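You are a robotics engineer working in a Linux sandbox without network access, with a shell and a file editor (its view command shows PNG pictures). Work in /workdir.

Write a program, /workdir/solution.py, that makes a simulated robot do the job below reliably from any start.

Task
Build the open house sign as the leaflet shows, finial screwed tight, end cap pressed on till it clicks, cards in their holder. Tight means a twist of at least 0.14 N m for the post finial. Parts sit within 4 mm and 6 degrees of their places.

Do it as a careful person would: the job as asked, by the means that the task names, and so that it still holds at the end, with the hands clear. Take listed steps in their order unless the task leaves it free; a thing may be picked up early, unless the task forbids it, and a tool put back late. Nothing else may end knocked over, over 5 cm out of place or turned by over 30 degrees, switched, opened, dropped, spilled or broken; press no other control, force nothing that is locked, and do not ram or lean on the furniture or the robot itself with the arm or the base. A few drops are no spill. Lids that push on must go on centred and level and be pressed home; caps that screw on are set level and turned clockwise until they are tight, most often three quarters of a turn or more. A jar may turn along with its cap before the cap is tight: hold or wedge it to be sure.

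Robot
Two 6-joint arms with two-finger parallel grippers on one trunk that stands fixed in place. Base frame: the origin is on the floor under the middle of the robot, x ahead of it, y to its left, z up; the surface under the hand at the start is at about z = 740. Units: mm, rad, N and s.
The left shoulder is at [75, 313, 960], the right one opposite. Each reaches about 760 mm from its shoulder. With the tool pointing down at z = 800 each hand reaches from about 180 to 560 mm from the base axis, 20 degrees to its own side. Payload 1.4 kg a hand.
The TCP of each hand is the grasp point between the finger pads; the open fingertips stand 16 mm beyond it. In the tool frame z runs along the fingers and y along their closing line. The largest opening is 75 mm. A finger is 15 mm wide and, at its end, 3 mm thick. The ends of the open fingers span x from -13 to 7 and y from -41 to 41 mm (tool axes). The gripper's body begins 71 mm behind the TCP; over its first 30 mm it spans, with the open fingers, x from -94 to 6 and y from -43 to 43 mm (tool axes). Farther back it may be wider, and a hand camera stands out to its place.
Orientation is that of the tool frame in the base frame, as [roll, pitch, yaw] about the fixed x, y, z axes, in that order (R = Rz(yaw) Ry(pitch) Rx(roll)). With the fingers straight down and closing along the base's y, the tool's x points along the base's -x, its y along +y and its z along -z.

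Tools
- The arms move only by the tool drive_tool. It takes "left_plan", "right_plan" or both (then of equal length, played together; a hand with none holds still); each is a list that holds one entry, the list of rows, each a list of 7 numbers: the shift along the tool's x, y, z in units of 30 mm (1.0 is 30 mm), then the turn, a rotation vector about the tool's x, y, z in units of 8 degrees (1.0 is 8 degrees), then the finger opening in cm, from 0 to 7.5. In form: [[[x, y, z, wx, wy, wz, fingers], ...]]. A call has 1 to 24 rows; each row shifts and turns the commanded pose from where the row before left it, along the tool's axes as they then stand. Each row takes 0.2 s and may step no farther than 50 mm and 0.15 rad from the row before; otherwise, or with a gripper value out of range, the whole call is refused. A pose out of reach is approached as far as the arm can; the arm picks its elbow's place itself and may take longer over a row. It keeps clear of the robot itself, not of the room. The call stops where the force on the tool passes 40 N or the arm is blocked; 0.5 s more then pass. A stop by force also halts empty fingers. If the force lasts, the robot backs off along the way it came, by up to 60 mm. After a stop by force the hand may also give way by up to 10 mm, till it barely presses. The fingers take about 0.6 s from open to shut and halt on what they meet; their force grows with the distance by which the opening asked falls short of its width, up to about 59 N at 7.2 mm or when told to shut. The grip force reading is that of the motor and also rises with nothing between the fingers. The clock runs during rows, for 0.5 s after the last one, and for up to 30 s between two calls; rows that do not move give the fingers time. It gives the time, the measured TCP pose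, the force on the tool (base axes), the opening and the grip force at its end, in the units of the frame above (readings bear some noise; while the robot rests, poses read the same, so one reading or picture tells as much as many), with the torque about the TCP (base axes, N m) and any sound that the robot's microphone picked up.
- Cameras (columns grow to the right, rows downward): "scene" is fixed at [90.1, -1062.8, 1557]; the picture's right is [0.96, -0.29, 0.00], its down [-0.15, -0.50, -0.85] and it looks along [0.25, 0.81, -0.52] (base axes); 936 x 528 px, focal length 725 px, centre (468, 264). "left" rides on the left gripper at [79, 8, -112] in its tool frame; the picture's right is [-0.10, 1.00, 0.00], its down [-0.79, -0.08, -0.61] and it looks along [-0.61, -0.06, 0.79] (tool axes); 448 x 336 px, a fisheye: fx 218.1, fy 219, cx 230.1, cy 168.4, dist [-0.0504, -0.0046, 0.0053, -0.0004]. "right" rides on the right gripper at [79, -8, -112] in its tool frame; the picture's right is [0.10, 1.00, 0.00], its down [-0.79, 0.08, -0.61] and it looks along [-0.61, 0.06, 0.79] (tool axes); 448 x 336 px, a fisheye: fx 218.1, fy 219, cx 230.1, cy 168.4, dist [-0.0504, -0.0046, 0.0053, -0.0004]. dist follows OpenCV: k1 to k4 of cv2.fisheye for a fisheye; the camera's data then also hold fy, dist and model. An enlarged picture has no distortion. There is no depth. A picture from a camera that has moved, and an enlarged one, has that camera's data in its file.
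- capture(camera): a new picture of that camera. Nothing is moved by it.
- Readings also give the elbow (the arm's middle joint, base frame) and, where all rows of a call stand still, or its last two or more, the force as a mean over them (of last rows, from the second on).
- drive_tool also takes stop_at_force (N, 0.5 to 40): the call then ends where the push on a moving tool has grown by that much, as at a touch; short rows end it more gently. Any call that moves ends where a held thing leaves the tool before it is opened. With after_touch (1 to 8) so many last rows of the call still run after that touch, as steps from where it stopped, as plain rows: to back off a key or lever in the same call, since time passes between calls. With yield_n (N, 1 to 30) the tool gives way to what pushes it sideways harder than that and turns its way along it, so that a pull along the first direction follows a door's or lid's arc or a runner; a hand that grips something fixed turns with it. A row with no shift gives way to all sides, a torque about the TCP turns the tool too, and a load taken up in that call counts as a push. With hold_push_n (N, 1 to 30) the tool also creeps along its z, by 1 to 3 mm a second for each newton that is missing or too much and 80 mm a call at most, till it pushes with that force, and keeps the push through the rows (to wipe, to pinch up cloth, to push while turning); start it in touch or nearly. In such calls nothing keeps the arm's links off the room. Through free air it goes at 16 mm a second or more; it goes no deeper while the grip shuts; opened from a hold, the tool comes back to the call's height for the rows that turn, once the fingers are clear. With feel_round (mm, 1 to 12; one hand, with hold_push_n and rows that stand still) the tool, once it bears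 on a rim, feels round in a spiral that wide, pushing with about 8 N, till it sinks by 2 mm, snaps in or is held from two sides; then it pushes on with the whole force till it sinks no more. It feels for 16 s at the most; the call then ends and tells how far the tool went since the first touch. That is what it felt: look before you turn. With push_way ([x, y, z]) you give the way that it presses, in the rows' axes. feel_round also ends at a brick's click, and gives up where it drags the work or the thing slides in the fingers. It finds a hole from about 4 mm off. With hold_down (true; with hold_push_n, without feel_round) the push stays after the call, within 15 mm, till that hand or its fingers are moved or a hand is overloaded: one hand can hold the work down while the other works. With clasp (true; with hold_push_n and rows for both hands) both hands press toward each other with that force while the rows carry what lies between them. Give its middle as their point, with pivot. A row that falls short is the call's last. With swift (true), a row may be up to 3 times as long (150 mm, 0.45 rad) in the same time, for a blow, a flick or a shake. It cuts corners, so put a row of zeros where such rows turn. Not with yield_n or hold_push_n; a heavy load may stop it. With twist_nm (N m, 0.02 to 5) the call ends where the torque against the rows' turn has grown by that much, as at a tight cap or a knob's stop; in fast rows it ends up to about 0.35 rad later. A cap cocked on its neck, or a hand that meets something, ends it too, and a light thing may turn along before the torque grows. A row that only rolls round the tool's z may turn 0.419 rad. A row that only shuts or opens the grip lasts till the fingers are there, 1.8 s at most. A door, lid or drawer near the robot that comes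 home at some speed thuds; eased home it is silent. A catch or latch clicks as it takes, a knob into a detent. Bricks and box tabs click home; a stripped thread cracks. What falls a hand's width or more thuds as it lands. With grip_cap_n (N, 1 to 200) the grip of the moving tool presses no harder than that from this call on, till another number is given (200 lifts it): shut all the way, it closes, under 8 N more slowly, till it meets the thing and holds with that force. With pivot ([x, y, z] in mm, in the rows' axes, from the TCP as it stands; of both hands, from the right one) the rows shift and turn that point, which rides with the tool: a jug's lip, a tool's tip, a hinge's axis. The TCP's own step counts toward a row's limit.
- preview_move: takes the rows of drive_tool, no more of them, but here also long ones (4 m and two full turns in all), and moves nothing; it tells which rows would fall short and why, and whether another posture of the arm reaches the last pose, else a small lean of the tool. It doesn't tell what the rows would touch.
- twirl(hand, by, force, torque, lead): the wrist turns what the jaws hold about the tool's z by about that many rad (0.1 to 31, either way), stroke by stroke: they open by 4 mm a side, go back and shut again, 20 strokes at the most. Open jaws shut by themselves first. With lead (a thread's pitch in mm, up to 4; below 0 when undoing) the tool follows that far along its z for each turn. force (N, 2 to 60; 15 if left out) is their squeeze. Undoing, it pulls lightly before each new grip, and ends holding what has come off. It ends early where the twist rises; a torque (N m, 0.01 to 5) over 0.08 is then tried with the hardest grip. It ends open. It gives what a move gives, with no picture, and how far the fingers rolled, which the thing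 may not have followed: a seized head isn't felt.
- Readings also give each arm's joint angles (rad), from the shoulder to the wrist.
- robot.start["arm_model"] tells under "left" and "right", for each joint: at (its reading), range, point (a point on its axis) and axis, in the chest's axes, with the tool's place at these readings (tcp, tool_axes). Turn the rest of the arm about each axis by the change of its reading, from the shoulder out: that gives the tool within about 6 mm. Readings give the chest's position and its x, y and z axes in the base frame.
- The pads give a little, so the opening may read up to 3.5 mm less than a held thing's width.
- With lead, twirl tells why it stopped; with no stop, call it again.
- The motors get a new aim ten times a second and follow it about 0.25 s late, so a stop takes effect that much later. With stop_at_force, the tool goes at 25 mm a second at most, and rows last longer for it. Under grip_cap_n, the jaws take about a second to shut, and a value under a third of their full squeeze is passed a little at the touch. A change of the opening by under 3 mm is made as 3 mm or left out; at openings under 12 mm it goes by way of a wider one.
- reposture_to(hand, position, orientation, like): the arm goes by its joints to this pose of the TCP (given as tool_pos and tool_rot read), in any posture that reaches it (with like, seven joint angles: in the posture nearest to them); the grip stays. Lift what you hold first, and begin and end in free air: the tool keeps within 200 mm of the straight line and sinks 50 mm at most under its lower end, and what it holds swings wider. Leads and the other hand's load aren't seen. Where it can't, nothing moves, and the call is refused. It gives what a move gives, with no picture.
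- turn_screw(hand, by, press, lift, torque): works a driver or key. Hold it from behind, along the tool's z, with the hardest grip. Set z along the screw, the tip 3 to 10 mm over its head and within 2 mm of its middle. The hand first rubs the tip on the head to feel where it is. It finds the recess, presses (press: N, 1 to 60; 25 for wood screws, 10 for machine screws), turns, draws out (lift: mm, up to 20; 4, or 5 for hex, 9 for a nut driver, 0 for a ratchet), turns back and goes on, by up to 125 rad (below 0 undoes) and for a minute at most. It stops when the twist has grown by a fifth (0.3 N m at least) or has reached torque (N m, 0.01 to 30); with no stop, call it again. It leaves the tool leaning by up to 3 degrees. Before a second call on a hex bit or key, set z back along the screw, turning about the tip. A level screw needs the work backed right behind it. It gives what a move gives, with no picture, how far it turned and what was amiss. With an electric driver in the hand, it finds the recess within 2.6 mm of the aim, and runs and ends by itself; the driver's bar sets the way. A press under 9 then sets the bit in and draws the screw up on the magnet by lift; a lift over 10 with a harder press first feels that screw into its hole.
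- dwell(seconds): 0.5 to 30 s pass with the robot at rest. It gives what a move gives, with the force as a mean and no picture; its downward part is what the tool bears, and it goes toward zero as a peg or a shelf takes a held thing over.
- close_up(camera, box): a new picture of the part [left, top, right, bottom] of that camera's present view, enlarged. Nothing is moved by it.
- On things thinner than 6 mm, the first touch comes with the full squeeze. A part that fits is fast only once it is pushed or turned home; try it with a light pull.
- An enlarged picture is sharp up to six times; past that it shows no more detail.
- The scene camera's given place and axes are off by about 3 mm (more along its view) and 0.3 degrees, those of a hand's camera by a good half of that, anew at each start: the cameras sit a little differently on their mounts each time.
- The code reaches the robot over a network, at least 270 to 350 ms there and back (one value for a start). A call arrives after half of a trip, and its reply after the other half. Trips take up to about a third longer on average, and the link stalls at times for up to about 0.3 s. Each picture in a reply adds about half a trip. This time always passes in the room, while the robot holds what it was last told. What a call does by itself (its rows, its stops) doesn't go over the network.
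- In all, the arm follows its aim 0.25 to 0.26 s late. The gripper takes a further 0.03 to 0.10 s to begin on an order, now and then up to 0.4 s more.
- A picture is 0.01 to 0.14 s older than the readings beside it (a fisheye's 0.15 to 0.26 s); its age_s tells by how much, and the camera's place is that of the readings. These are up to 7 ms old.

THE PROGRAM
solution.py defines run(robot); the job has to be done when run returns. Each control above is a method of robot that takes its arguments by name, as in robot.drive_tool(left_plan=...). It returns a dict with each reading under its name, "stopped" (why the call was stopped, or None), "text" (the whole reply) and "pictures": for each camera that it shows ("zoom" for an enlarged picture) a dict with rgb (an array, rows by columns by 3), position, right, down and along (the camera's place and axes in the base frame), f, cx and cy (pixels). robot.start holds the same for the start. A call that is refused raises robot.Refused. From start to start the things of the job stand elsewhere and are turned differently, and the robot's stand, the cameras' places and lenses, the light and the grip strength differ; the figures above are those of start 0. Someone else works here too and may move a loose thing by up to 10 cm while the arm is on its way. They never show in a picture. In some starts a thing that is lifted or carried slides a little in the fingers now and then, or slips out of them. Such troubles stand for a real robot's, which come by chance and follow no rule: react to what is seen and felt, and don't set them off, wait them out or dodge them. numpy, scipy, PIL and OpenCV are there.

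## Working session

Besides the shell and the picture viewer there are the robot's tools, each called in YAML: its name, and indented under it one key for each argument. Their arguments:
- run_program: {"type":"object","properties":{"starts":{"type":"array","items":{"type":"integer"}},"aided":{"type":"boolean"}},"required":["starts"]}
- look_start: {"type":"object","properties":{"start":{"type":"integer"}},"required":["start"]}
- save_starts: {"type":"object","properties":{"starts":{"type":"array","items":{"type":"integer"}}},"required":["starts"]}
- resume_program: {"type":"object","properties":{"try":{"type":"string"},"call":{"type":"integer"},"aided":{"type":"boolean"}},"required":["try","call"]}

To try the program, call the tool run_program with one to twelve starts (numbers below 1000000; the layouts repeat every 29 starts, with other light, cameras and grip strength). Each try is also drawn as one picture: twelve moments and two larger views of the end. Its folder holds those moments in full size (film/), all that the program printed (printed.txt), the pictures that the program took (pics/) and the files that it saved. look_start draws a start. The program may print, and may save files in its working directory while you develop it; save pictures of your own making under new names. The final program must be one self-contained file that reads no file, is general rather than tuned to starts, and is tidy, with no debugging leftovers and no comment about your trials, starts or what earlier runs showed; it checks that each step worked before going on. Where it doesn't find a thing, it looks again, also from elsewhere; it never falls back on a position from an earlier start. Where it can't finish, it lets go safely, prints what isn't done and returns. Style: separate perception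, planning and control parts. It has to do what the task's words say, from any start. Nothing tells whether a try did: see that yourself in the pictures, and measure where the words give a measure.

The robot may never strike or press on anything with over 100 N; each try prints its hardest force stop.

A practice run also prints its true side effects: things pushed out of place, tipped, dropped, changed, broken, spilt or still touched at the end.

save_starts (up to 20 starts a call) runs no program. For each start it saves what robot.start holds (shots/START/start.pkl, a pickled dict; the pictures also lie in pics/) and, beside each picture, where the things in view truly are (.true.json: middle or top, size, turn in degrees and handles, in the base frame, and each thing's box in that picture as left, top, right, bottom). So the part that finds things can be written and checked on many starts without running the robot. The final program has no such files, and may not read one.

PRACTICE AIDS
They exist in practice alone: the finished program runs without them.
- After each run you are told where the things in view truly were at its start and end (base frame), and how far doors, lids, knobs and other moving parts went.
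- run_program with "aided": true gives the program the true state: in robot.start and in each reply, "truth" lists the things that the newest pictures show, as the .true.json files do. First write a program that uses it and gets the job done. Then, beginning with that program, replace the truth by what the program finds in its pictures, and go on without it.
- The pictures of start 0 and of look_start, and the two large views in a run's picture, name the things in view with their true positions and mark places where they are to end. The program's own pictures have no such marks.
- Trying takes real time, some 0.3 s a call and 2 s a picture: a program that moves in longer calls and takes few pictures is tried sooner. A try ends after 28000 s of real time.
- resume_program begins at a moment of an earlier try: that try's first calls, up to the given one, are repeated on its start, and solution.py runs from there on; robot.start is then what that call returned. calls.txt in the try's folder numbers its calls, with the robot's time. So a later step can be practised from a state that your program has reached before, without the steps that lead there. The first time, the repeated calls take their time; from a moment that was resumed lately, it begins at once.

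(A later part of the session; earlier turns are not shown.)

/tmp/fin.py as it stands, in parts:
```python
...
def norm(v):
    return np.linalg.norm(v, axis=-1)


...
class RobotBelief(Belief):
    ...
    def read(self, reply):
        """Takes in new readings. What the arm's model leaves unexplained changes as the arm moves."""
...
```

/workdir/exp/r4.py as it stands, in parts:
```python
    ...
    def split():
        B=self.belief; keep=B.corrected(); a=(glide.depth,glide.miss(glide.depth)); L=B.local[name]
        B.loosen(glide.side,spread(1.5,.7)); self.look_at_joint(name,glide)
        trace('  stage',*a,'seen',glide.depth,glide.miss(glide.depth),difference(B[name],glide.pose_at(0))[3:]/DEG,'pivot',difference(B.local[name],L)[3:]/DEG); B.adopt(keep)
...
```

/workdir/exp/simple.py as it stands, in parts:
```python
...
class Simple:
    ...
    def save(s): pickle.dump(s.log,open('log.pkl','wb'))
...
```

run_program:
  starts: [336,337,338,339,340,341,342,343,344,345,346,347]

```text
start 336: the program ran to its end; ended at 2001 s after 1211 calls; force stops 0; side effects: none; picture: runs/062_start336/film.png
truly, at the start (base frame, mm): sign post middle [250.0, 20.0, 754.0], turned -79.0 degrees; sign arm middle [336.0, -200.0, 754.0], turned -78.0 degrees; brass locking peg middle [386.0, 213.0, 760.0], turned -108.0 degrees; hanging sign panel middle [564.0, 251.0, 806.0], turned -112.0 degrees; rider strip middle [535.0, 291.0, 764.0], turned -112.0 degrees; card holder middle [557.0, -361.0, 754.0], turned -36.0 degrees; sales card pack middle [492.0, 307.0, 769.0], turned -112.0 degrees; arm end cap middle [599.0, -60.0, 749.0], turned 150.0 degrees; post finial middle [513.0, -263.0, 755.0], turned -98.0 degrees; sign parts rack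 middle [525.0, 267.0, 749.0], turned -112.0 degrees; sign base middle [470.0, -25.0, 768.0], turned -90.0 degrees
truly, at the end (base frame, mm): sign post middle [496.0, 62.0, 858.0], turned -88.0 degrees; sign arm middle [500.0, -24.0, 908.0], turned 89.0 degrees; brass locking peg middle [495.0, 86.0, 919.0], turned -122.0 degrees; hanging sign panel middle [501.0, -39.0, 863.0], turned -88.0 degrees; rider strip middle [500.0, -41.0, 929.0], turned -87.0 degrees; card holder middle [433.0, 36.0, 771.0], turned 92.0 degrees; sales card pack middle [434.0, 37.0, 786.0], turned 92.0 degrees; arm end cap middle [505.0, -149.0, 904.0], turned 2.0 degrees; post finial middle [496.0, 61.0, 973.0], turned 152.0 degrees
At the panel: the panel doesn't go home.
The sign is built.

start 337: the program ran to its end; ended at 2118 s after 1238 calls; force stops 0; side effects: none; picture: runs/062_start337/film.png
truly, at the start (base frame, mm): sign post middle [393.0, -63.0, 754.0], turned -136.0 degrees; sign arm middle [234.0, -149.0, 754.0], turned -139.0 degrees; brass locking peg middle [417.0, 98.0, 760.0], turned -94.0 degrees; hanging sign panel middle [645.0, 20.0, 806.0], turned -168.0 degrees; rider strip middle [662.0, 66.0, 764.0], turned -168.0 degrees; card holder middle [264.0, -388.0, 754.0], turned -142.0 degrees; sales card pack middle [686.0, -103.0, 765.0], turned 36.0 degrees; arm end cap middle [254.0, -297.0, 749.0], turned 135.0 degrees; post finial middle [448.0, -322.0, 755.0], turned 1.0 degrees; sign base middle [421.0, -173.0, 768.0], turned -135.0 degrees; sign leaflet middle [447.0, -536.0, 873.0], turned -138.0 degrees; sign parts rack middle [636.0, 61.0, 749.0], turned -168.0 degrees
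truly, at the end (base frame, mm): sign post middle [440.0, -109.0, 858.0], turned -115.0 degrees; sign arm middle [403.0, -187.0, 908.0], turned 65.0 degrees; brass locking peg middle [449.0, -88.0, 919.0], turned -152.0 degrees; hanging sign panel middle [397.0, -202.0, 863.0], turned -115.0 degrees; rider strip middle [397.0, -202.0, 929.0], turned -115.0 degrees; card holder middle [371.0, -103.0, 771.0], turned -115.0 degrees; sales card pack middle [371.0, -102.0, 786.0], turned 65.0 degrees; arm end cap middle [351.0, -301.0, 904.0], turned 159.0 degrees; post finial middle [439.0, -110.0, 973.0], turned -50.0 degrees; sign leaflet middle [447.0, -536.0, 873.0], turned -138.0 degrees
At the finial: a move was stopped: stopped in row 1 (right hand): the held thing left the tool; the commanded pose is now the measured one.
At the holder: a move was stopped: stopped in row 8 (right hand): the held thing left the tool; the commanded pose is now the measured one.
At the holder: the holder is another way round than it seemed.
The sign is built.

start 338: the program ran to its end; ended at 1986 s after 1128 calls; force stops 0; side effects: none; picture: runs/062_start338/film.png
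truly, at the start (base frame, mm): sign post middle [361.0, 27.0, 754.0], turned -90.0 degrees; sign arm middle [378.0, -223.0, 754.0], turned -86.0 degrees; brass locking peg middle [625.0, 23.0, 760.0], turned 174.0 degrees; hanging sign panel middle [536.0, 116.0, 806.0], turned -94.0 degrees; rider strip middle [496.0, 144.0, 764.0], turned -94.0 degrees; card holder middle [545.0, -406.0, 754.0], turned -9.0 degrees; sales card pack middle [683.0, -59.0, 765.0], turned -50.0 degrees; arm end cap middle [599.0, -487.0, 749.0], turned 51.0 degrees; post finial middle [313.0, -276.0, 755.0], turned 157.0 degrees; sign base middle [520.0, -175.0, 768.0], turned -90.0 degrees; sign parts rack middle [494.0, 118.0, 749.0], turned -94.0 degrees
truly, at the end (base frame, mm): sign post middle [519.0, -100.0, 858.0], turned -102.0 degrees; sign arm middle [500.0, -184.0, 908.0], turned 78.0 degrees; brass locking peg middle [524.0, -77.0, 919.0], turned 64.0 degrees; hanging sign panel middle [496.0, -199.0, 863.0], turned -104.0 degrees; rider strip middle [496.0, -200.0, 929.0], turned -103.0 degrees; card holder middle [451.0, -110.0, 771.0], turned 78.0 degrees; sales card pack middle [450.0, -109.0, 786.0], turned -102.0 degrees; arm end cap middle [472.0, -306.0, 904.0], turned -13.0 degrees; post finial middle [518.0, -101.0, 973.0], turned 101.0 degrees
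At the peg: the peg isn't seen in the hand as it was taken.
The sign is built.

start 339: the program ran to its end; ended at 1591 s after 911 calls; force stops 0; side effects: none; picture: runs/062_start339/film.png
truly, at the start (base frame, mm): sign post middle [304.0, 153.0, 754.0], turned -70.0 degrees; sign arm middle [294.0, -144.0, 754.0], turned -70.0 degrees; brass locking peg middle [290.0, 323.0, 760.0], turned 160.0 degrees; hanging sign panel middle [479.0, 304.0, 806.0], turned -91.0 degrees; rider strip middle [437.0, 331.0, 764.0], turned -91.0 degrees; card holder middle [476.0, -232.0, 754.0], turned -107.0 degrees; sales card pack middle [613.0, 243.0, 765.0], turned 109.0 degrees; arm end cap middle [414.0, -227.0, 749.0], turned -109.0 degrees; post finial middle [509.0, -339.0, 755.0], turned 93.0 degrees; sign parts rack middle [437.0, 305.0, 749.0], turned -91.0 degrees; sign base middle [470.0, 25.0, 768.0], turned -90.0 degrees
truly, at the end (base frame, mm): sign post middle [495.0, 109.0, 858.0], turned 90.0 degrees; sign arm middle [495.0, 23.0, 908.0], turned 90.0 degrees; brass locking peg middle [495.0, 132.0, 919.0], turned -20.0 degrees; hanging sign panel middle [495.0, 9.0, 863.0], turned -90.0 degrees; rider strip middle [494.0, 5.0, 929.0], turned -90.0 degrees; card holder middle [431.0, 86.0, 771.0], turned -90.0 degrees; sales card pack middle [430.0, 87.0, 786.0], turned 90.0 degrees; arm end cap middle [494.0, -102.0, 904.0], turned 179.0 degrees; post finial middle [495.0, 108.0, 974.0], turned 85.0 degrees; sign parts rack middle [437.0, 305.0, 749.0], turned -91.0 degrees
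The sign is built.

start 340: the program ran to its end; ended at 2413 s after 1361 calls; force stops 0; side effects: none; picture: runs/062_start340/film.png
truly, at the start (base frame, mm): sign post middle [474.0, 27.0, 754.0], turned -135.0 degrees; sign arm middle [294.0, -162.0, 754.0], turned -146.0 degrees; brass locking peg middle [567.0, 133.0, 760.0], turned -2.0 degrees; hanging sign panel middle [681.0, 0.0, 806.0], turned -162.0 degrees; rider strip middle [693.0, 48.0, 764.0], turned -162.0 degrees; card holder middle [235.0, -340.0, 754.0], turned -165.0 degrees; sales card pack middle [404.0, 29.0, 765.0], turned 25.0 degrees; arm end cap middle [630.0, -352.0, 749.0], turned 51.0 degrees; post finial middle [369.0, -388.0, 755.0], turned -161.0 degrees; sign base middle [491.0, -173.0, 768.0], turned -135.0 degrees; sign parts rack middle [668.0, 40.0, 749.0], turned -162.0 degrees
truly, at the end (base frame, mm): sign post middle [521.0, -98.0, 858.0], turned -116.0 degrees; sign arm middle [483.0, -175.0, 908.0], turned 68.0 degrees; brass locking peg middle [531.0, -77.0, 919.0], turned -35.0 degrees; hanging sign panel middle [476.0, -189.0, 863.0], turned -117.0 degrees; rider strip middle [475.0, -190.0, 929.0], turned -116.0 degrees; card holder middle [453.0, -92.0, 771.0], turned -116.0 degrees; sales card pack middle [454.0, -92.0, 786.0], turned -116.0 degrees; arm end cap middle [427.0, -287.0, 904.0], turned -26.0 degrees; post finial middle [520.0, -99.0, 973.0], turned -168.0 degrees; sign leaflet middle [498.0, -584.0, 873.0], turned -134.0 degrees
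At the post: the post doesn't go home.
The sign is built.

start 341: the program ran to its end; ended at 2496 s after 1475 calls; force stops 0; side effects: none; picture: runs/062_start341/film.png
truly, at the start (base frame, mm): sign post middle [477.0, 88.0, 754.0], turned -130.0 degrees; sign arm middle [281.0, -163.0, 754.0], turned -146.0 degrees; brass locking peg middle [609.0, 44.0, 760.0], turned 34.0 degrees; hanging sign panel middle [709.0, -62.0, 806.0], turned -139.0 degrees; rider strip middle [701.0, -13.0, 764.0], turned -139.0 degrees; card holder middle [569.0, -272.0, 754.0], turned -129.0 degrees; sales card pack middle [536.0, 51.0, 765.0], turned -109.0 degrees; arm end cap middle [214.0, -135.0, 749.0], turned -48.0 degrees; post finial middle [340.0, -2.0, 755.0], turned 70.0 degrees; sign base middle [491.0, -173.0, 768.0], turned -135.0 degrees; sign parts rack middle [681.0, -30.0, 749.0], turned -139.0 degrees
truly, at the end (base frame, mm): sign post middle [504.0, -100.0, 858.0], turned -112.0 degrees; sign arm middle [469.0, -179.0, 908.0], turned 67.0 degrees; brass locking peg middle [513.0, -79.0, 919.0], turned -35.0 degrees; hanging sign panel middle [463.0, -192.0, 863.0], turned -113.0 degrees; rider strip middle [463.0, -194.0, 929.0], turned -114.0 degrees; card holder middle [436.0, -98.0, 771.0], turned -112.0 degrees; sales card pack middle [436.0, -98.0, 786.0], turned -112.0 degrees; arm end cap middle [419.0, -294.0, 904.0], turned -24.0 degrees; post finial middle [503.0, -101.0, 973.0], turned 112.0 degrees
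At the arm: a move was stopped: stopped in row 6 (right hand): the held thing left the tool; the commanded pose is now the measured one.
At the base: the sign isn't where it was.
At the base: the right hand met something.
The sign is built.

start 342: the program ran to its end; ended at 1929 s after 1081 calls; force stops 0; side effects: none; picture: runs/062_start342/film.png
truly, at the start (base frame, mm): sign post middle [364.0, 131.0, 754.0], turned -97.0 degrees; sign arm middle [360.0, -202.0, 754.0], turned -84.0 degrees; brass locking peg middle [483.0, 159.0, 760.0], turned 168.0 degrees; hanging sign panel middle [573.0, 269.0, 806.0], turned -88.0 degrees; rider strip middle [530.0, 293.0, 764.0], turned -88.0 degrees; card holder middle [285.0, -260.0, 754.0], turned 80.0 degrees; sales card pack middle [355.0, 346.0, 765.0], turned 42.0 degrees; arm end cap middle [484.0, -293.0, 749.0], turned 128.0 degrees; post finial middle [566.0, -242.0, 755.0], turned -62.0 degrees; sign parts rack middle [531.0, 267.0, 749.0], turned -88.0 degrees; sign base middle [520.0, -25.0, 768.0], turned -90.0 degrees
truly, at the end (base frame, mm): sign post middle [545.0, 59.0, 858.0], turned 90.0 degrees; sign arm middle [544.0, -28.0, 908.0], turned 90.0 degrees; brass locking peg middle [545.0, 82.0, 919.0], turned 126.0 degrees; hanging sign panel middle [544.0, -41.0, 863.0], turned -90.0 degrees; rider strip middle [544.0, -45.0, 929.0], turned -90.0 degrees; card holder middle [481.0, 35.0, 771.0], turned -90.0 degrees; sales card pack middle [480.0, 34.0, 786.0], turned 90.0 degrees; arm end cap middle [543.0, -153.0, 904.0], turned -179.0 degrees; post finial middle [545.0, 58.0, 973.0], turned 171.0 degrees
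At the panel: the panel has turned too far in the hand.
The sign is built.

start 343: the program ran to its end; ended at 1850 s after 992 calls; force stops 0; side effects: none; picture: runs/062_start343/film.png
truly, at the start (base frame, mm): sign post middle [248.0, 72.0, 754.0], turned -95.0 degrees; sign arm middle [318.0, -65.0, 754.0], turned -89.0 degrees; brass locking peg middle [353.0, -148.0, 760.0], turned 44.0 degrees; hanging sign panel middle [505.0, 299.0, 806.0], turned -77.0 degrees; rider strip middle [459.0, 315.0, 764.0], turned -77.0 degrees; card holder middle [479.0, -375.0, 754.0], turned 157.0 degrees; sales card pack middle [691.0, 162.0, 765.0], turned 47.0 degrees; arm end cap middle [254.0, -185.0, 749.0], turned 15.0 degrees; post finial middle [469.0, -237.0, 755.0], turned -64.0 degrees; sign base middle [470.0, -25.0, 768.0], turned -90.0 degrees; sign parts rack middle [464.0, 290.0, 749.0], turned -77.0 degrees
truly, at the end (base frame, mm): sign post middle [495.0, 59.0, 858.0], turned 90.0 degrees; sign arm middle [494.0, -27.0, 908.0], turned 90.0 degrees; brass locking peg middle [495.0, 82.0, 919.0], turned -79.0 degrees; hanging sign panel middle [494.0, -41.0, 863.0], turned -91.0 degrees; rider strip middle [494.0, -44.0, 929.0], turned -90.0 degrees; card holder middle [431.0, 35.0, 771.0], turned -90.0 degrees; sales card pack middle [431.0, 34.0, 786.0], turned -90.0 degrees; arm end cap middle [493.0, -152.0, 904.0], turned 178.0 degrees; post finial middle [495.0, 58.0, 973.0], turned -176.0 degrees
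The sign is built.

start 344: the program ran to its end; ended at 2054 s after 1142 calls; force stops 0; side effects: none; picture: runs/062_start344/film.png
truly, at the start (base frame, mm): sign post middle [273.0, -102.0, 754.0], turned -84.0 degrees; sign arm middle [325.0, -310.0, 754.0], turned -90.0 degrees; brass locking peg middle [610.0, -55.0, 760.0], turned -86.0 degrees; hanging sign panel middle [483.0, 138.0, 806.0], turned -69.0 degrees; rider strip middle [434.0, 147.0, 764.0], turned -69.0 degrees; card holder middle [484.0, -397.0, 754.0], turned 105.0 degrees; sales card pack middle [617.0, 75.0, 765.0], turned -138.0 degrees; arm end cap middle [379.0, -499.0, 749.0], turned 33.0 degrees; post finial middle [344.0, -126.0, 755.0], turned -103.0 degrees; sign parts rack middle [444.0, 123.0, 749.0], turned -69.0 degrees; sign base middle [470.0, -175.0, 768.0], turned -90.0 degrees
truly, at the end (base frame, mm): sign post middle [495.0, -91.0, 858.0], turned -90.0 degrees; sign arm middle [495.0, -177.0, 908.0], turned 90.0 degrees; brass locking peg middle [495.0, -68.0, 919.0], turned -34.0 degrees; hanging sign panel middle [495.0, -192.0, 863.0], turned -89.0 degrees; rider strip middle [495.0, -194.0, 929.0], turned -90.0 degrees; card holder middle [431.0, -115.0, 771.0], turned -90.0 degrees; sales card pack middle [432.0, -114.0, 786.0], turned -90.0 degrees; arm end cap middle [494.0, -302.0, 904.0], turned 7.0 degrees; post finial middle [495.0, -92.0, 973.0], turned 158.0 degrees
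truly, parts that move: back door lever turns from 0 (shut) to 40 (open) degrees: -0 at the start, -0 to -0 on the way, -0 at the end
At the peg: the peg isn't seen in the hand as it was taken.
The sign is built.

start 345: the program ran to its end; ended at 2149 s after 1213 calls; force stops 0; side effects: none; picture: runs/062_start345/film.png
truly, at the start (base frame, mm): sign post middle [291.0, 100.0, 754.0], turned -110.0 degrees; sign arm middle [312.0, -214.0, 754.0], turned -96.0 degrees; brass locking peg middle [637.0, 13.0, 760.0], turned -103.0 degrees; hanging sign panel middle [506.0, 190.0, 806.0], turned -107.0 degrees; rider strip middle [473.0, 227.0, 764.0], turned -107.0 degrees; card holder middle [251.0, -251.0, 754.0], turned 85.0 degrees; sales card pack middle [589.0, 109.0, 765.0], turned 105.0 degrees; arm end cap middle [602.0, -299.0, 749.0], turned 66.0 degrees; post finial middle [382.0, -290.0, 755.0], turned -114.0 degrees; sign base middle [470.0, -75.0, 768.0], turned -90.0 degrees; sign parts rack middle [466.0, 202.0, 749.0], turned -107.0 degrees
truly, at the end (base frame, mm): sign post middle [495.0, 9.0, 858.0], turned 90.0 degrees; sign arm middle [495.0, -77.0, 908.0], turned 90.0 degrees; brass locking peg middle [495.0, 32.0, 919.0], turned -123.0 degrees; hanging sign panel middle [495.0, -93.0, 863.0], turned -90.0 degrees; rider strip middle [495.0, -95.0, 929.0], turned -90.0 degrees; card holder middle [431.0, -15.0, 771.0], turned 90.0 degrees; sales card pack middle [430.0, -15.0, 786.0], turned 90.0 degrees; arm end cap middle [495.0, -202.0, 904.0], turned 0.0 degrees; post finial middle [495.0, 8.0, 973.0], turned -154.0 degrees
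At the cards: a move was stopped: stopped in row 5 (left hand): the held thing left the tool; the commanded pose is now the measured one.
The sign is built.

start 346: the program ran to its end; ended at 2126 s after 1160 calls; force stops 0; side effects: none; picture: runs/062_start346/film.png
truly, at the start (base frame, mm): sign post middle [276.0, -91.0, 754.0], turned -91.0 degrees; sign arm middle [358.0, -241.0, 754.0], turned -90.0 degrees; brass locking peg middle [523.0, -335.0, 760.0], turned -155.0 degrees; hanging sign panel middle [515.0, 76.0, 806.0], turned -94.0 degrees; rider strip middle [475.0, 105.0, 764.0], turned -94.0 degrees; card holder middle [499.0, -433.0, 754.0], turned -65.0 degrees; sales card pack middle [693.0, 29.0, 765.0], turned 93.0 degrees; arm end cap middle [423.0, -514.0, 749.0], turned -163.0 degrees; post finial middle [358.0, -565.0, 755.0], turned -103.0 degrees; sign parts rack middle [473.0, 79.0, 749.0], turned -94.0 degrees; sign base middle [520.0, -175.0, 768.0], turned -90.0 degrees
truly, at the end (base frame, mm): sign post middle [523.0, -99.0, 858.0], turned -105.0 degrees; sign arm middle [501.0, -182.0, 908.0], turned 75.0 degrees; hanging sign panel middle [497.0, -195.0, 863.0], turned -105.0 degrees; rider strip middle [497.0, -199.0, 929.0], turned -105.0 degrees; card holder middle [455.0, -106.0, 771.0], turned -104.0 degrees; sales card pack middle [455.0, -105.0, 786.0], turned 75.0 degrees; arm end cap middle [469.0, -303.0, 904.0], turned 164.0 degrees; post finial middle [523.0, -100.0, 973.0], turned 120.0 degrees
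At the post: the post isn't where it should lie.
The sign is built.

start 347: the program ran to its end; ended at 1779 s after 1029 calls; force stops 0; side effects: none; picture: runs/062_start347/film.png
truly, at the start (base frame, mm): sign post middle [322.0, 52.0, 754.0], turned -69.0 degrees; sign arm middle [286.0, -236.0, 754.0], turned -75.0 degrees; brass locking peg middle [311.0, 280.0, 760.0], turned -112.0 degrees; hanging sign panel middle [499.0, 180.0, 806.0], turned -91.0 degrees; rider strip middle [457.0, 207.0, 764.0], turned -91.0 degrees; card holder middle [374.0, -465.0, 754.0], turned 0.0 degrees; sales card pack middle [564.0, 328.0, 765.0], turned 18.0 degrees; arm end cap middle [483.0, -305.0, 749.0], turned 142.0 degrees; post finial middle [391.0, -329.0, 755.0], turned -149.0 degrees; sign parts rack middle [457.0, 181.0, 749.0], turned -91.0 degrees; sign base middle [470.0, -75.0, 768.0], turned -90.0 degrees
truly, at the end (base frame, mm): sign post middle [495.0, 9.0, 858.0], turned -90.0 degrees; sign arm middle [494.0, -76.0, 908.0], turned 90.0 degrees; brass locking peg middle [495.0, 33.0, 919.0], turned -132.0 degrees; hanging sign panel middle [494.0, -90.0, 863.0], turned -91.0 degrees; rider strip middle [494.0, -93.0, 929.0], turned -91.0 degrees; card holder middle [431.0, -16.0, 771.0], turned 90.0 degrees; sales card pack middle [430.0, -17.0, 786.0], turned -90.0 degrees; arm end cap middle [493.0, -201.0, 903.0], turned -2.0 degrees; post finial middle [495.0, 8.0, 974.0], turned -116.0 degrees
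At the arm: the arm isn't where it should lie.
The sign is built.
```

```bash
cd /workdir && ls runs/062_start346 runs/062_start346/film | head -40; cat runs/062_start346/printed.txt; tail -30 runs/062_start346/calls.txt | cut -c1-200; du -sh runs
```

```text
runs/062_start346:
calls.txt
film
film.png
pics
printed.txt
solution.py

runs/062_start346/film:
00_0s.png
01_51s.png
02_130s.png
03_178s.png
04_276s.png
05_498s.png
06_752s.png
07_976s.png
08_1199s.png
09_1404s.png
10_1737s.png
11_2126s.png
At the post: the post isn't where it should lie.
The sign is built.
1131 2070.9 s capture
1132 2071.5 s close_up
1133 2075.8 s drive_tool
1134 2077.4 s drive_tool
1135 2079.7 s drive_tool
1136 2080.1 s capture
1137 2080.6 s close_up
1138 2081.2 s capture
1139 2081.7 s close_up
1140 2088.8 s drive_tool
1141 2089.1 s capture
1142 2089.7 s close_up
1143 2090.2 s capture
1144 2090.7 s close_up
1145 2091.2 s close_up
1146 2098.4 s drive_tool
1147 2098.8 s capture
1148 2099.3 s close_up
1149 2099.9 s capture
1150 2100.4 s close_up
1151 2108.1 s drive_tool
1152 2111.6 s drive_tool
1153 2111.9 s capture
1154 2112.5 s close_up
1155 2113.0 s capture
1156 2113.6 s close_up
1157 2114.1 s close_up
1158 2117.1 s drive_tool
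1159 2122.2 s drive_tool
1160 2126.1 s drive_tool
4.2G	runs
```

View /workdir/runs/062_start346/film.png

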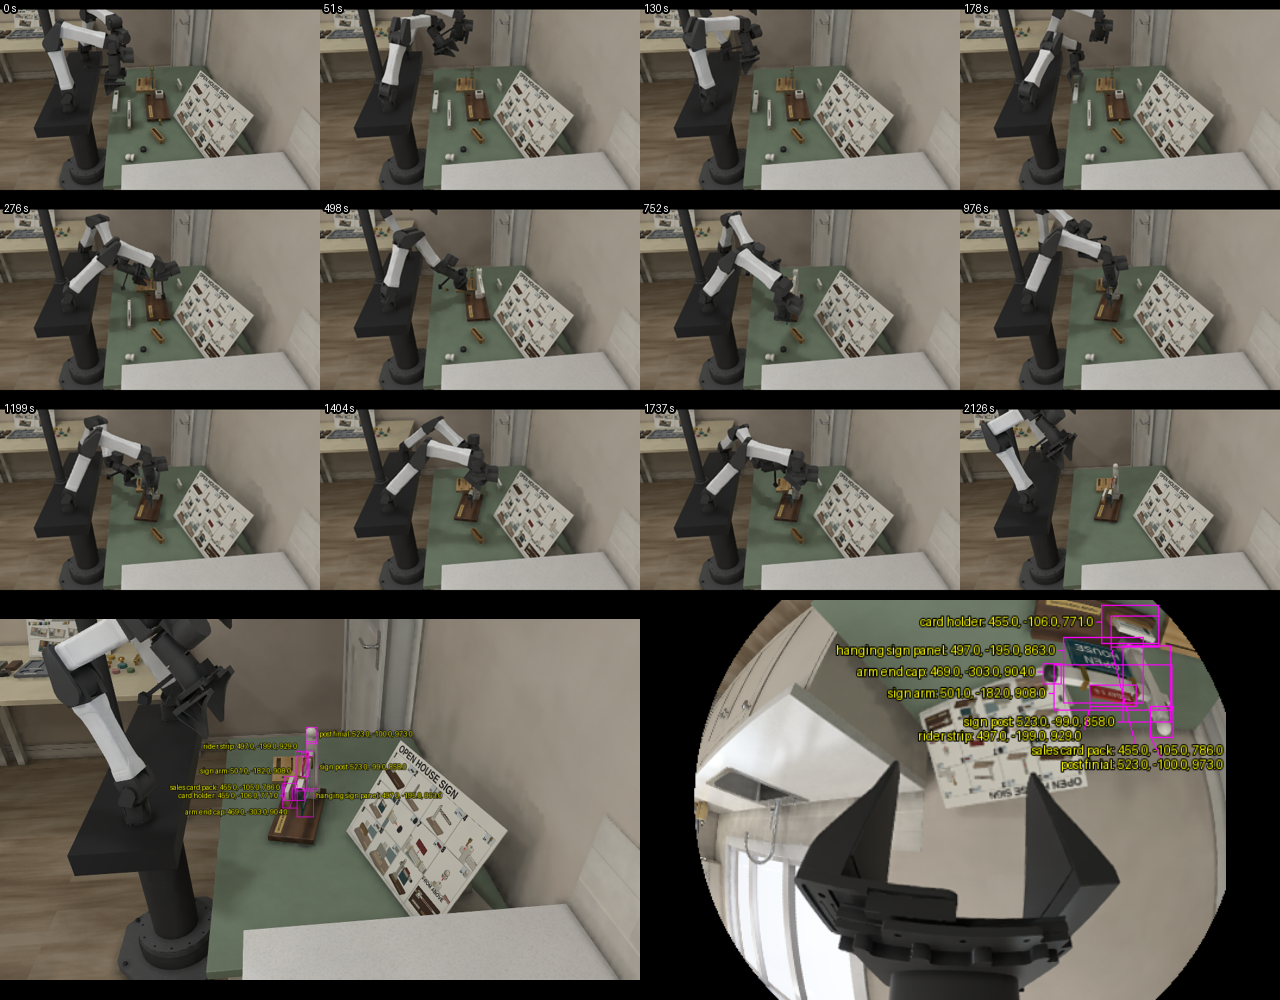

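```bash
cd /workdir && ls runs/062_start346/pics | grep png | tail -24; python3 - <<'E'
from PIL import Image
import glob
fs=sorted(glob.glob('runs/062_start346/pics/*zoom*.png'),key=lambda f:int(f.split('/')[-1].split('_')[0]))[-12:]
S=Image.new('RGB',(4*400,3*400))
for i,f in enumerate(fs):
    im=Image.open(f).convert('RGB'); im.thumbnail((400,400)); S.paste(im,(i%4*400,i//4*400))
S.save('v/end346.png')
E
cat > exp/judge.py <<'E'
import re,sys,numpy as np
text=open(sys.argv[1]).read()
N={'sign post':'post','sign arm':'arm','brass locking peg':'peg','hanging sign panel':'panel','rider strip':'rider','card holder':'holder','sales card pack':'cards','arm end cap':'cap','post finial':'finial'}
ref=dict(post=(495,9,858),arm=(495,-75,908),peg=(495,33,919),panel=(495,-90.2,863),rider=(495,-91.5,929),cap=(495,-200,904),holder=(431,-15,771),cards=(431,-15,786),finial=(495,9,973.5))
for line in text.splitlines():
    if not line.strip(): continue
    s,rest=line.split(':',1)
    P={N[n.strip()]:(np.array(eval(p)),float(t)) for n,p,t in re.findall(r'([a-z ]+) middle (\[[^\]]*\]), turned (-?[\d.]+)',rest) if n.strip() in N}
    d=P['holder'][0]-P['post'][0]; r=np.subtract(ref['holder'],ref['post'])
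    a0=np.arctan2(d[1],d[0])-np.arctan2(r[1],r[0])
    a=np.radians(np.mean([((P[k][1]+90-np.degrees(a0)+90)%180-90) for k in('post','holder')]))+a0
    R=np.array([[np.cos(a),np.sin(a),0],[-np.sin(a),np.cos(a),0],[0,0,1]])
    L={k:R@(v[0]-P['post'][0])+ref['post']-np.array(ref[k]) for k,v in P.items()}
    host=dict(arm='post',peg='arm',panel='arm',rider='arm',cap='arm',holder='post',cards='holder',finial='post')
    print(s,'yaw %.0f'%np.degrees(a),' '.join('%s %.1f'%(k,np.linalg.norm(L[k]-L[h])) for k,h in host.items() if k in L))
E
cat > /tmp/e062.txt <<'E'
336: sign post middle [496.0, 62.0, 858.0], turned -88.0 degrees; sign arm middle [500.0, -24.0, 908.0], turned 89.0 degrees; brass locking peg middle [495.0, 86.0, 919.0], turned -122.0 degrees; hanging sign panel middle [501.0, -39.0, 863.0], turned -88.0 degrees; rider strip middle [500.0, -41.0, 929.0], turned -87.0 degrees; card holder middle [433.0, 36.0, 771.0], turned 92.0 degrees; sales card pack middle [434.0, 37.0, 786.0], turned 92.0 degrees; arm end cap middle [505.0, -149.0, 904.0], turned 2.0 degrees; post finial middle [496.0, 61.0, 973.0], turned 152.0 degrees
337: sign post middle [440.0, -109.0, 858.0], turned -115.0 degrees; sign arm middle [403.0, -187.0, 908.0], turned 65.0 degrees; brass locking peg middle [449.0, -88.0, 919.0], turned -152.0 degrees; hanging sign panel middle [397.0, -202.0, 863.0], turned -115.0 degrees; rider strip middle [397.0, -202.0, 929.0], turned -115.0 degrees; card holder middle [371.0, -103.0, 771.0], turned -115.0 degrees; sales card pack middle [371.0, -102.0, 786.0], turned 65.0 degrees; arm end cap middle [351.0, -301.0, 904.0], turned 159.0 degrees; post finial middle [439.0, -110.0, 973.0], turned -50.0 degrees
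338: sign post middle [519.0, -100.0, 858.0], turned -102.0 degrees; sign arm middle [500.0, -184.0, 908.0], turned 78.0 degrees; brass locking peg middle [524.0, -77.0, 919.0], turned 64.0 degrees; hanging sign panel middle [496.0, -199.0, 863.0], turned -104.0 degrees; rider strip middle [496.0, -200.0, 929.0], turned -103.0 degrees; card holder middle [451.0, -110.0, 771.0], turned 78.0 degrees; sales card pack middle [450.0, -109.0, 786.0], turned -102.0 degrees; arm end cap middle [472.0, -306.0, 904.0], turned -13.0 degrees; post finial middle [518.0, -101.0, 973.0], turned 101.0 degrees
339: sign post middle [495.0, 109.0, 858.0], turned 90.0 degrees; sign arm middle [495.0, 23.0, 908.0], turned 90.0 degrees; brass locking peg middle [495.0, 132.0, 919.0], turned -20.0 degrees; hanging sign panel middle [495.0, 9.0, 863.0], turned -90.0 degrees; rider strip middle [494.0, 5.0, 929.0], turned -90.0 degrees; card holder middle [431.0, 86.0, 771.0], turned -90.0 degrees; sales card pack middle [430.0, 87.0, 786.0], turned 90.0 degrees; arm end cap middle [494.0, -102.0, 904.0], turned 179.0 degrees; post finial middle [495.0, 108.0, 974.0], turned 85.0 degrees
340: sign post middle [521.0, -98.0, 858.0], turned -116.0 degrees; sign arm middle [483.0, -175.0, 908.0], turned 68.0 degrees; brass locking peg middle [531.0, -77.0, 919.0], turned -35.0 degrees; hanging sign panel middle [476.0, -189.0, 863.0], turned -117.0 degrees; rider strip middle [475.0, -190.0, 929.0], turned -116.0 degrees; card holder middle [453.0, -92.0, 771.0], turned -116.0 degrees; sales card pack middle [454.0, -92.0, 786.0], turned -116.0 degrees; arm end cap middle [427.0, -287.0, 904.0], turned -26.0 degrees; post finial middle [520.0, -99.0, 973.0], turned -168.0 degrees
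341: sign post middle [504.0, -100.0, 858.0], turned -112.0 degrees; sign arm middle [469.0, -179.0, 908.0], turned 67.0 degrees; brass locking peg middle [513.0, -79.0, 919.0], turned -35.0 degrees; hanging sign panel middle [463.0, -192.0, 863.0], turned -113.0 degrees; rider strip middle [463.0, -194.0, 929.0], turned -114.0 degrees; card holder middle [436.0, -98.0, 771.0], turned -112.0 degrees; sales card pack middle [436.0, -98.0, 786.0], turned -112.0 degrees; arm end cap middle [419.0, -294.0, 904.0], turned -24.0 degrees; post finial middle [503.0, -101.0, 973.0], turned 112.0 degrees
342: sign post middle [545.0, 59.0, 858.0], turned 90.0 degrees; sign arm middle [544.0, -28.0, 908.0], turned 90.0 degrees; brass locking peg middle [545.0, 82.0, 919.0], turned 126.0 degrees; hanging sign panel middle [544.0, -41.0, 863.0], turned -90.0 degrees; rider strip middle [544.0, -45.0, 929.0], turned -90.0 degrees; card holder middle [481.0, 35.0, 771.0], turned -90.0 degrees; sales card pack middle [480.0, 34.0, 786.0], turned 90.0 degrees; arm end cap middle [543.0, -153.0, 904.0], turned -179.0 degrees; post finial middle [545.0, 58.0, 973.0], turned 171.0 degrees
343: sign post middle [495.0, 59.0, 858.0], turned 90.0 degrees; sign arm middle [494.0, -27.0, 908.0], turned 90.0 degrees; brass locking peg middle [495.0, 82.0, 919.0], turned -79.0 degrees; hanging sign panel middle [494.0, -41.0, 863.0], turned -91.0 degrees; rider strip middle [494.0, -44.0, 929.0], turned -90.0 degrees; card holder middle [431.0, 35.0, 771.0], turned -90.0 degrees; sales card pack middle [431.0, 34.0, 786.0], turned -90.0 degrees; arm end cap middle [493.0, -152.0, 904.0], turned 178.0 degrees; post finial middle [495.0, 58.0, 973.0], turned -176.0 degrees
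344: sign post middle [495.0, -91.0, 858.0], turned -90.0 degrees; sign arm middle [495.0, -177.0, 908.0], turned 90.0 degrees; brass locking peg middle [495.0, -68.0, 919.0], turned -34.0 degrees; hanging sign panel middle [495.0, -192.0, 863.0], turned -89.0 degrees; rider strip middle [495.0, -194.0, 929.0], turned -90.0 degrees; card holder middle [431.0, -115.0, 771.0], turned -90.0 degrees; sales card pack middle [432.0, -114.0, 786.0], turned -90.0 degrees; arm end cap middle [494.0, -302.0, 904.0], turned 7.0 degrees; post finial middle [495.0, -92.0, 973.0], turned 158.0 degrees
345: sign post middle [495.0, 9.0, 858.0], turned 90.0 degrees; sign arm middle [495.0, -77.0, 908.0], turned 90.0 degrees; brass locking peg middle [495.0, 32.0, 919.0], turned -123.0 degrees; hanging sign panel middle [495.0, -93.0, 863.0], turned -90.0 degrees; rider strip middle [495.0, -95.0, 929.0], turned -90.0 degrees; card holder middle [431.0, -15.0, 771.0], turned 90.0 degrees; sales card pack middle [430.0, -15.0, 786.0], turned 90.0 degrees; arm end cap middle [495.0, -202.0, 904.0], turned 0.0 degrees; post finial middle [495.0, 8.0, 973.0], turned -154.0 degrees
346: sign post middle [523.0, -99.0, 858.0], turned -105.0 degrees; sign arm middle [501.0, -182.0, 908.0], turned 75.0 degrees; hanging sign panel middle [497.0, -195.0, 863.0], turned -105.0 degrees; rider strip middle [497.0, -199.0, 929.0], turned -105.0 degrees; card holder middle [455.0, -106.0, 771.0], turned -104.0 degrees; sales card pack middle [455.0, -105.0, 786.0], turned 75.0 degrees; arm end cap middle [469.0, -303.0, 904.0], turned 164.0 degrees; post finial middle [523.0, -100.0, 973.0], turned 120.0 degrees
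347: sign post middle [495.0, 9.0, 858.0], turned -90.0 degrees; sign arm middle [494.0, -76.0, 908.0], turned 90.0 degrees; brass locking peg middle [495.0, 33.0, 919.0], turned -132.0 degrees; hanging sign panel middle [494.0, -90.0, 863.0], turned -91.0 degrees; rider strip middle [494.0, -93.0, 929.0], turned -91.0 degrees; card holder middle [431.0, -16.0, 771.0], turned 90.0 degrees; sales card pack middle [430.0, -17.0, 786.0], turned -90.0 degrees; arm end cap middle [493.0, -201.0, 903.0], turned -2.0 degrees; post finial middle [495.0, 8.0, 974.0], turned -116.0 degrees
E
python3 exp/judge.py /tmp/e062.txt
```

```text
884_zoom.png
885_right.png
886_zoom.png
887_zoom.png
907_left.png
908_zoom.png
909_right.png
910_zoom.png
911_zoom.png
931_left.png
932_zoom.png
933_right.png
934_zoom.png
935_zoom.png
954_left.png
955_zoom.png
956_right.png
957_zoom.png
958_zoom.png
978_left.png
979_zoom.png
980_right.png
981_zoom.png
982_zoom.png
336 yaw 2 arm 2.3 peg 2.4 panel 0.5 rider 0.8 cap 0.6 holder 0.3 cards 1.4 finial 1.1
337 yaw 335 arm 2.4 peg 1.2 panel 1.3 rider 1.0 cap 1.1 holder 1.1 cards 1.0 finial 1.5
338 yaw -12 arm 2.4 peg 2.1 panel 0.9 rider 0.6 cap 2.0 holder 0.4 cards 1.4 finial 1.5
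339 yaw 0 arm 2.0 peg 1.0 panel 1.2 rider 1.8 cap 1.0 holder 1.0 cards 1.4 finial 1.1
340 yaw 334 arm 1.9 peg 1.1 panel 0.5 rider 0.8 cap 1.3 holder 0.5 cards 1.0 finial 1.5
341 yaw 338 arm 3.7 peg 3.5 panel 1.1 rider 0.3 cap 3.3 holder 0.4 cards 0.0 finial 1.5
342 yaw 0 arm 3.2 peg 2.2 panel 2.2 rider 0.5 cap 1.0 holder 0.0 cards 1.4 finial 1.1
343 yaw 0 arm 2.2 peg 1.4 panel 1.2 rider 0.5 cap 1.0 holder 0.0 cards 1.0 finial 1.1
344 yaw 0 arm 2.0 peg 1.0 panel 0.2 rider 0.5 cap 1.0 holder 0.0 cards 1.4 finial 1.1
345 yaw 0 arm 2.0 peg 1.0 panel 0.8 rider 1.5 cap 0.0 holder 0.0 cards 1.0 finial 1.1
346 yaw -15 arm 1.9 panel 1.7 rider 1.0 cap 0.7 holder 0.2 cards 1.0 finial 1.1
347 yaw -0 arm 1.4 peg 1.4 panel 1.2 rider 0.5 cap 1.4 holder 1.0 cards 1.4 finial 1.1
```

View /workdir/v/end346.png

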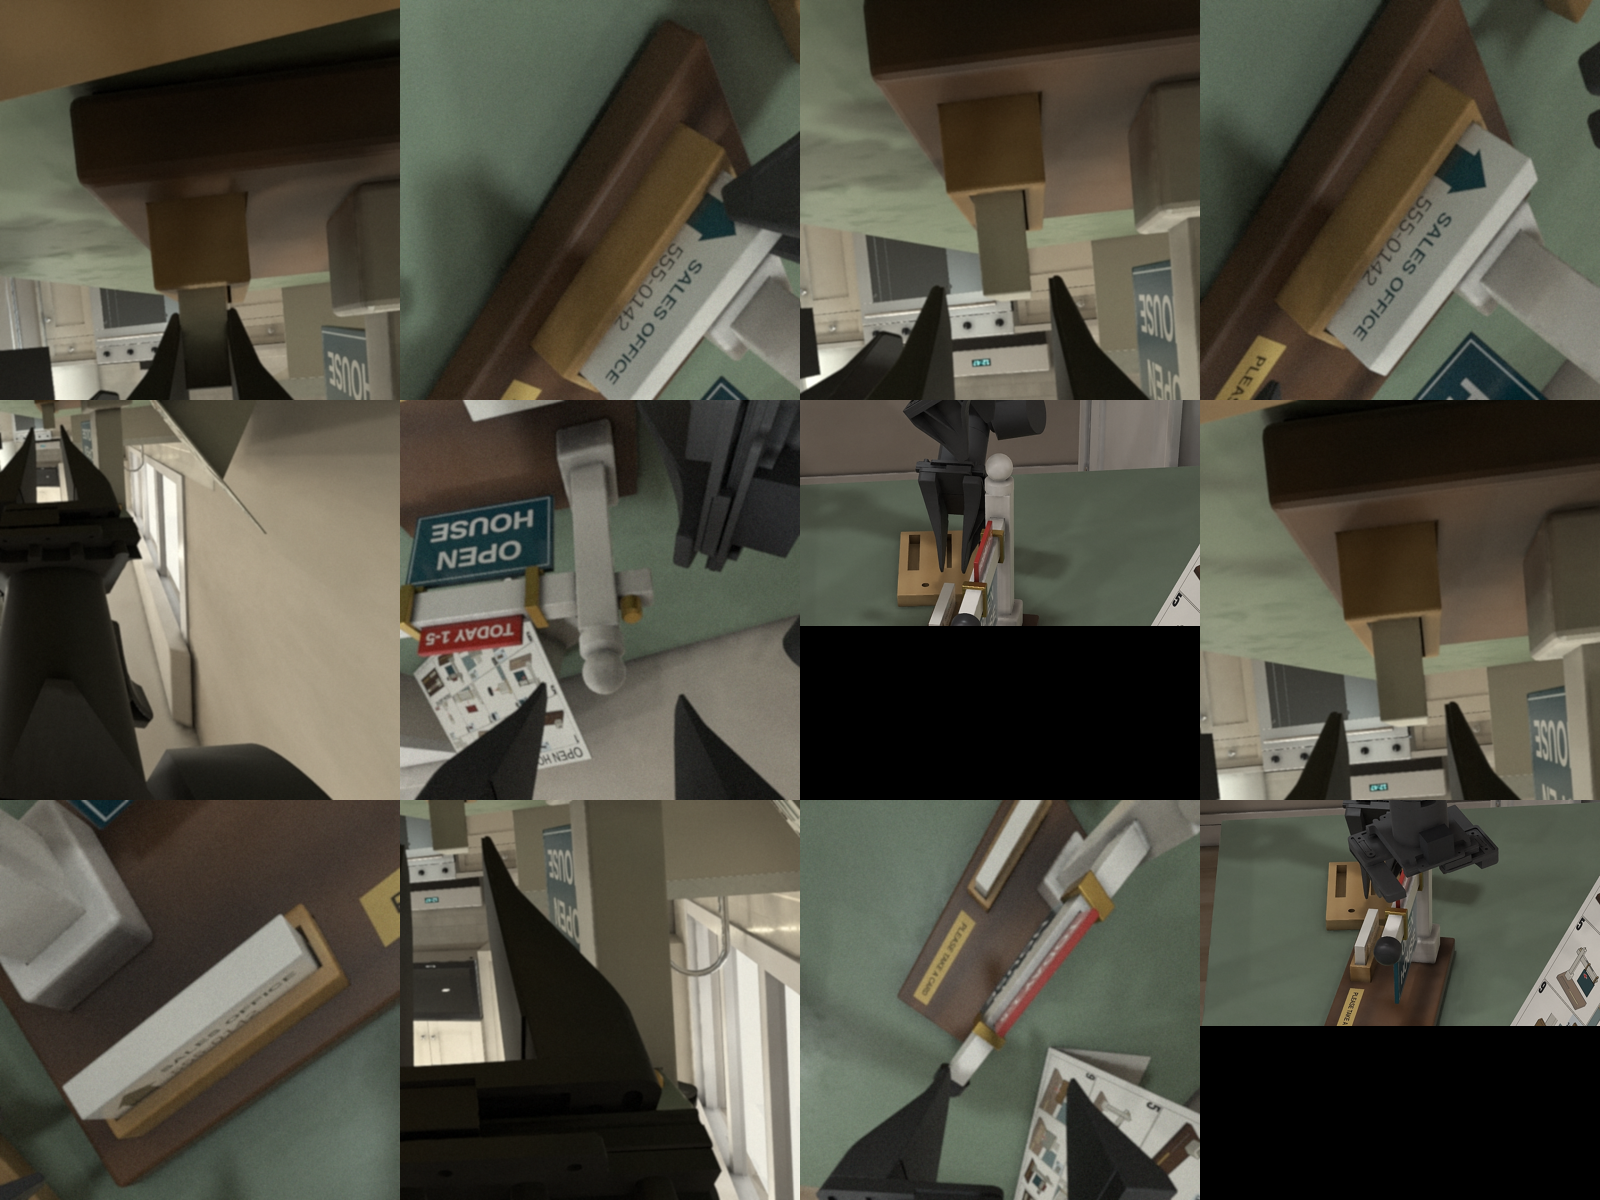

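View /workdir/runs/062_start341/film.png

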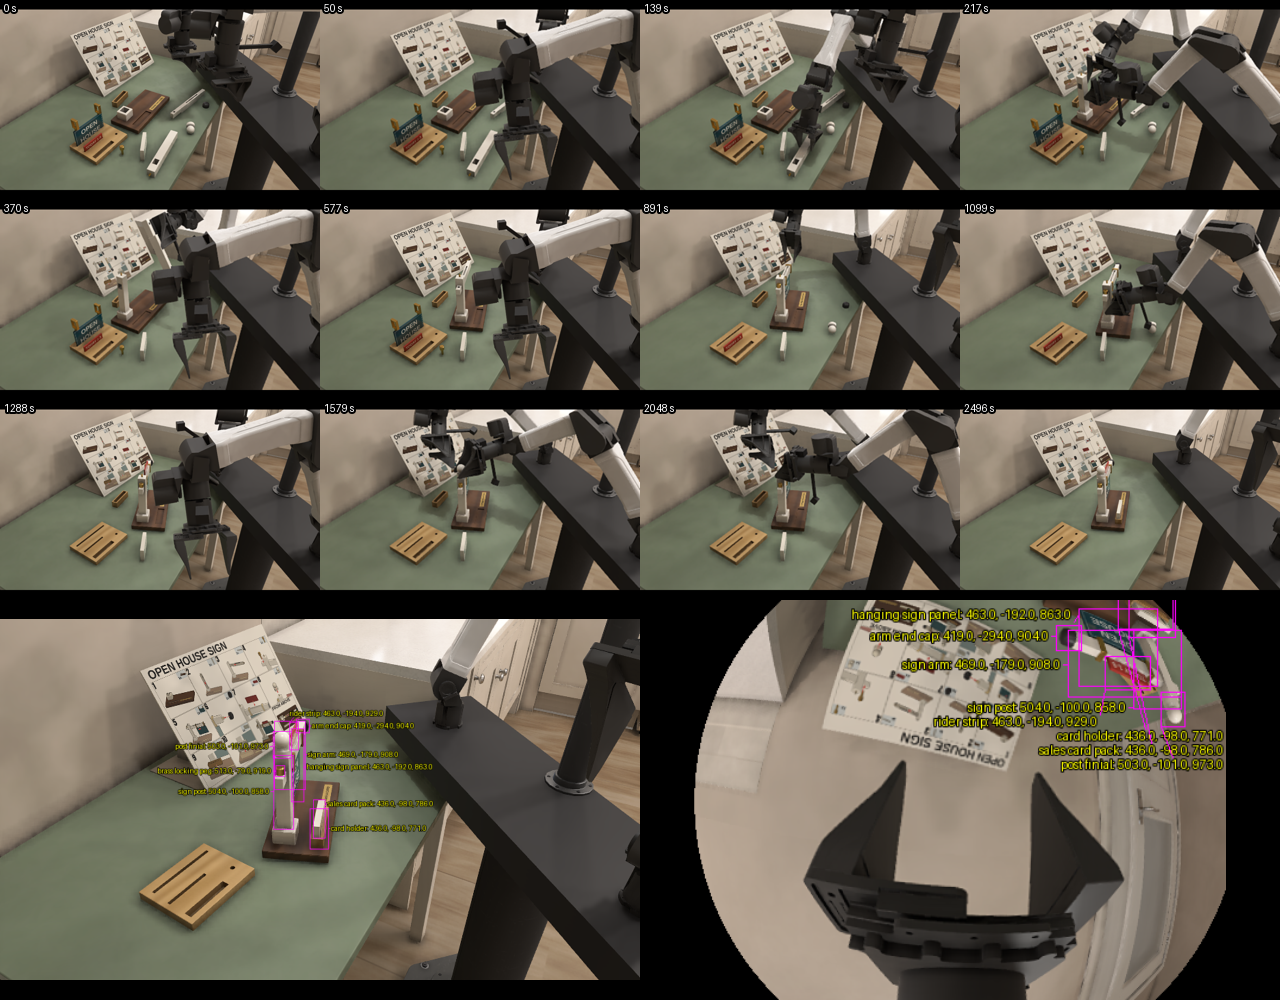

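View /workdir/runs/062_start337/film.png

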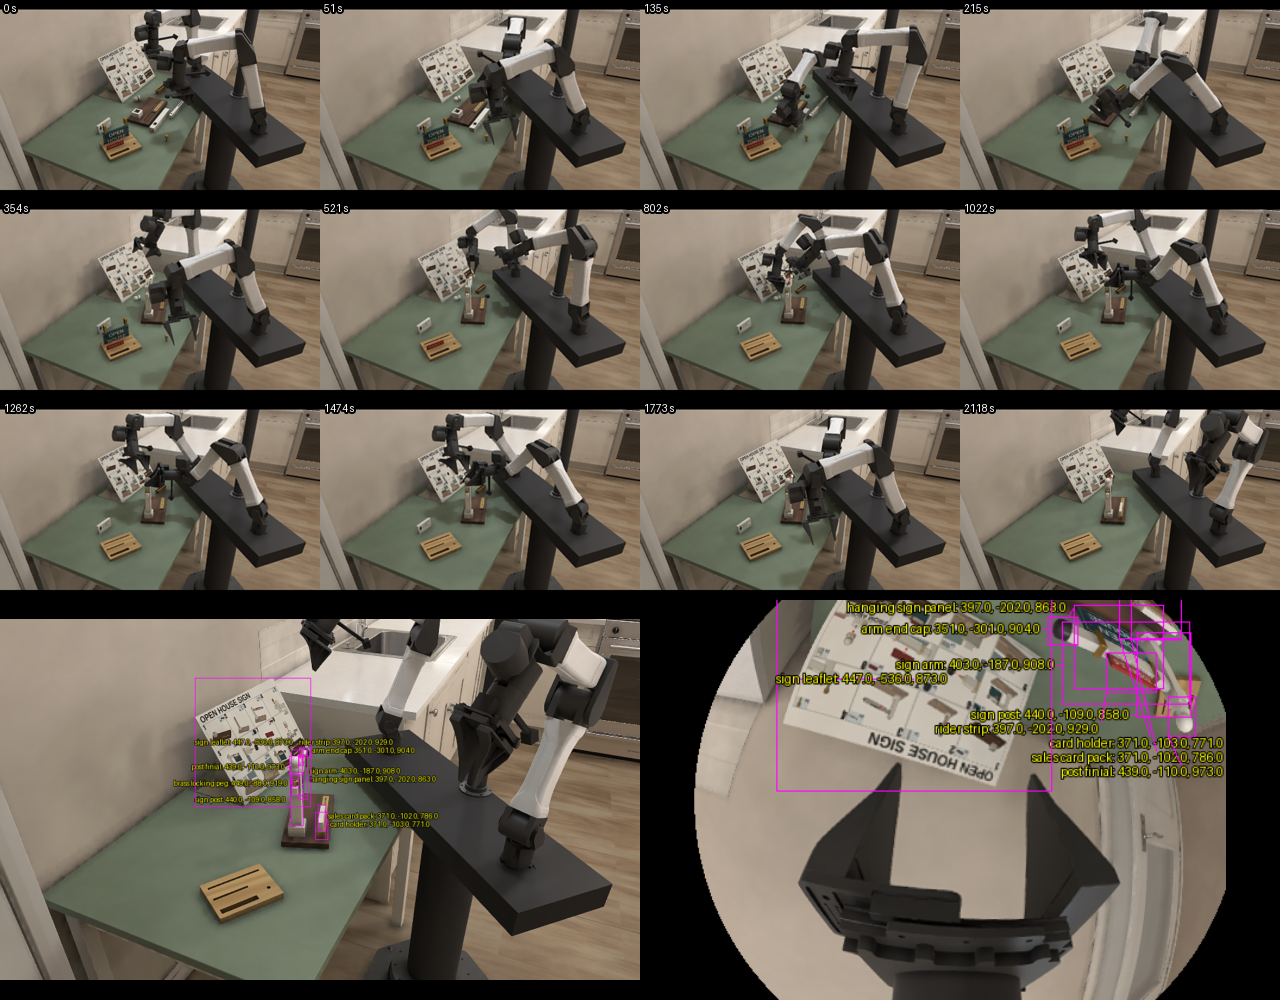

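```bash
cd /workdir && rm -rf runs/062_*/pics && cmp solution.py old/final_062.py && du -sh /workdir
```

```text
2.4G	/workdir
```

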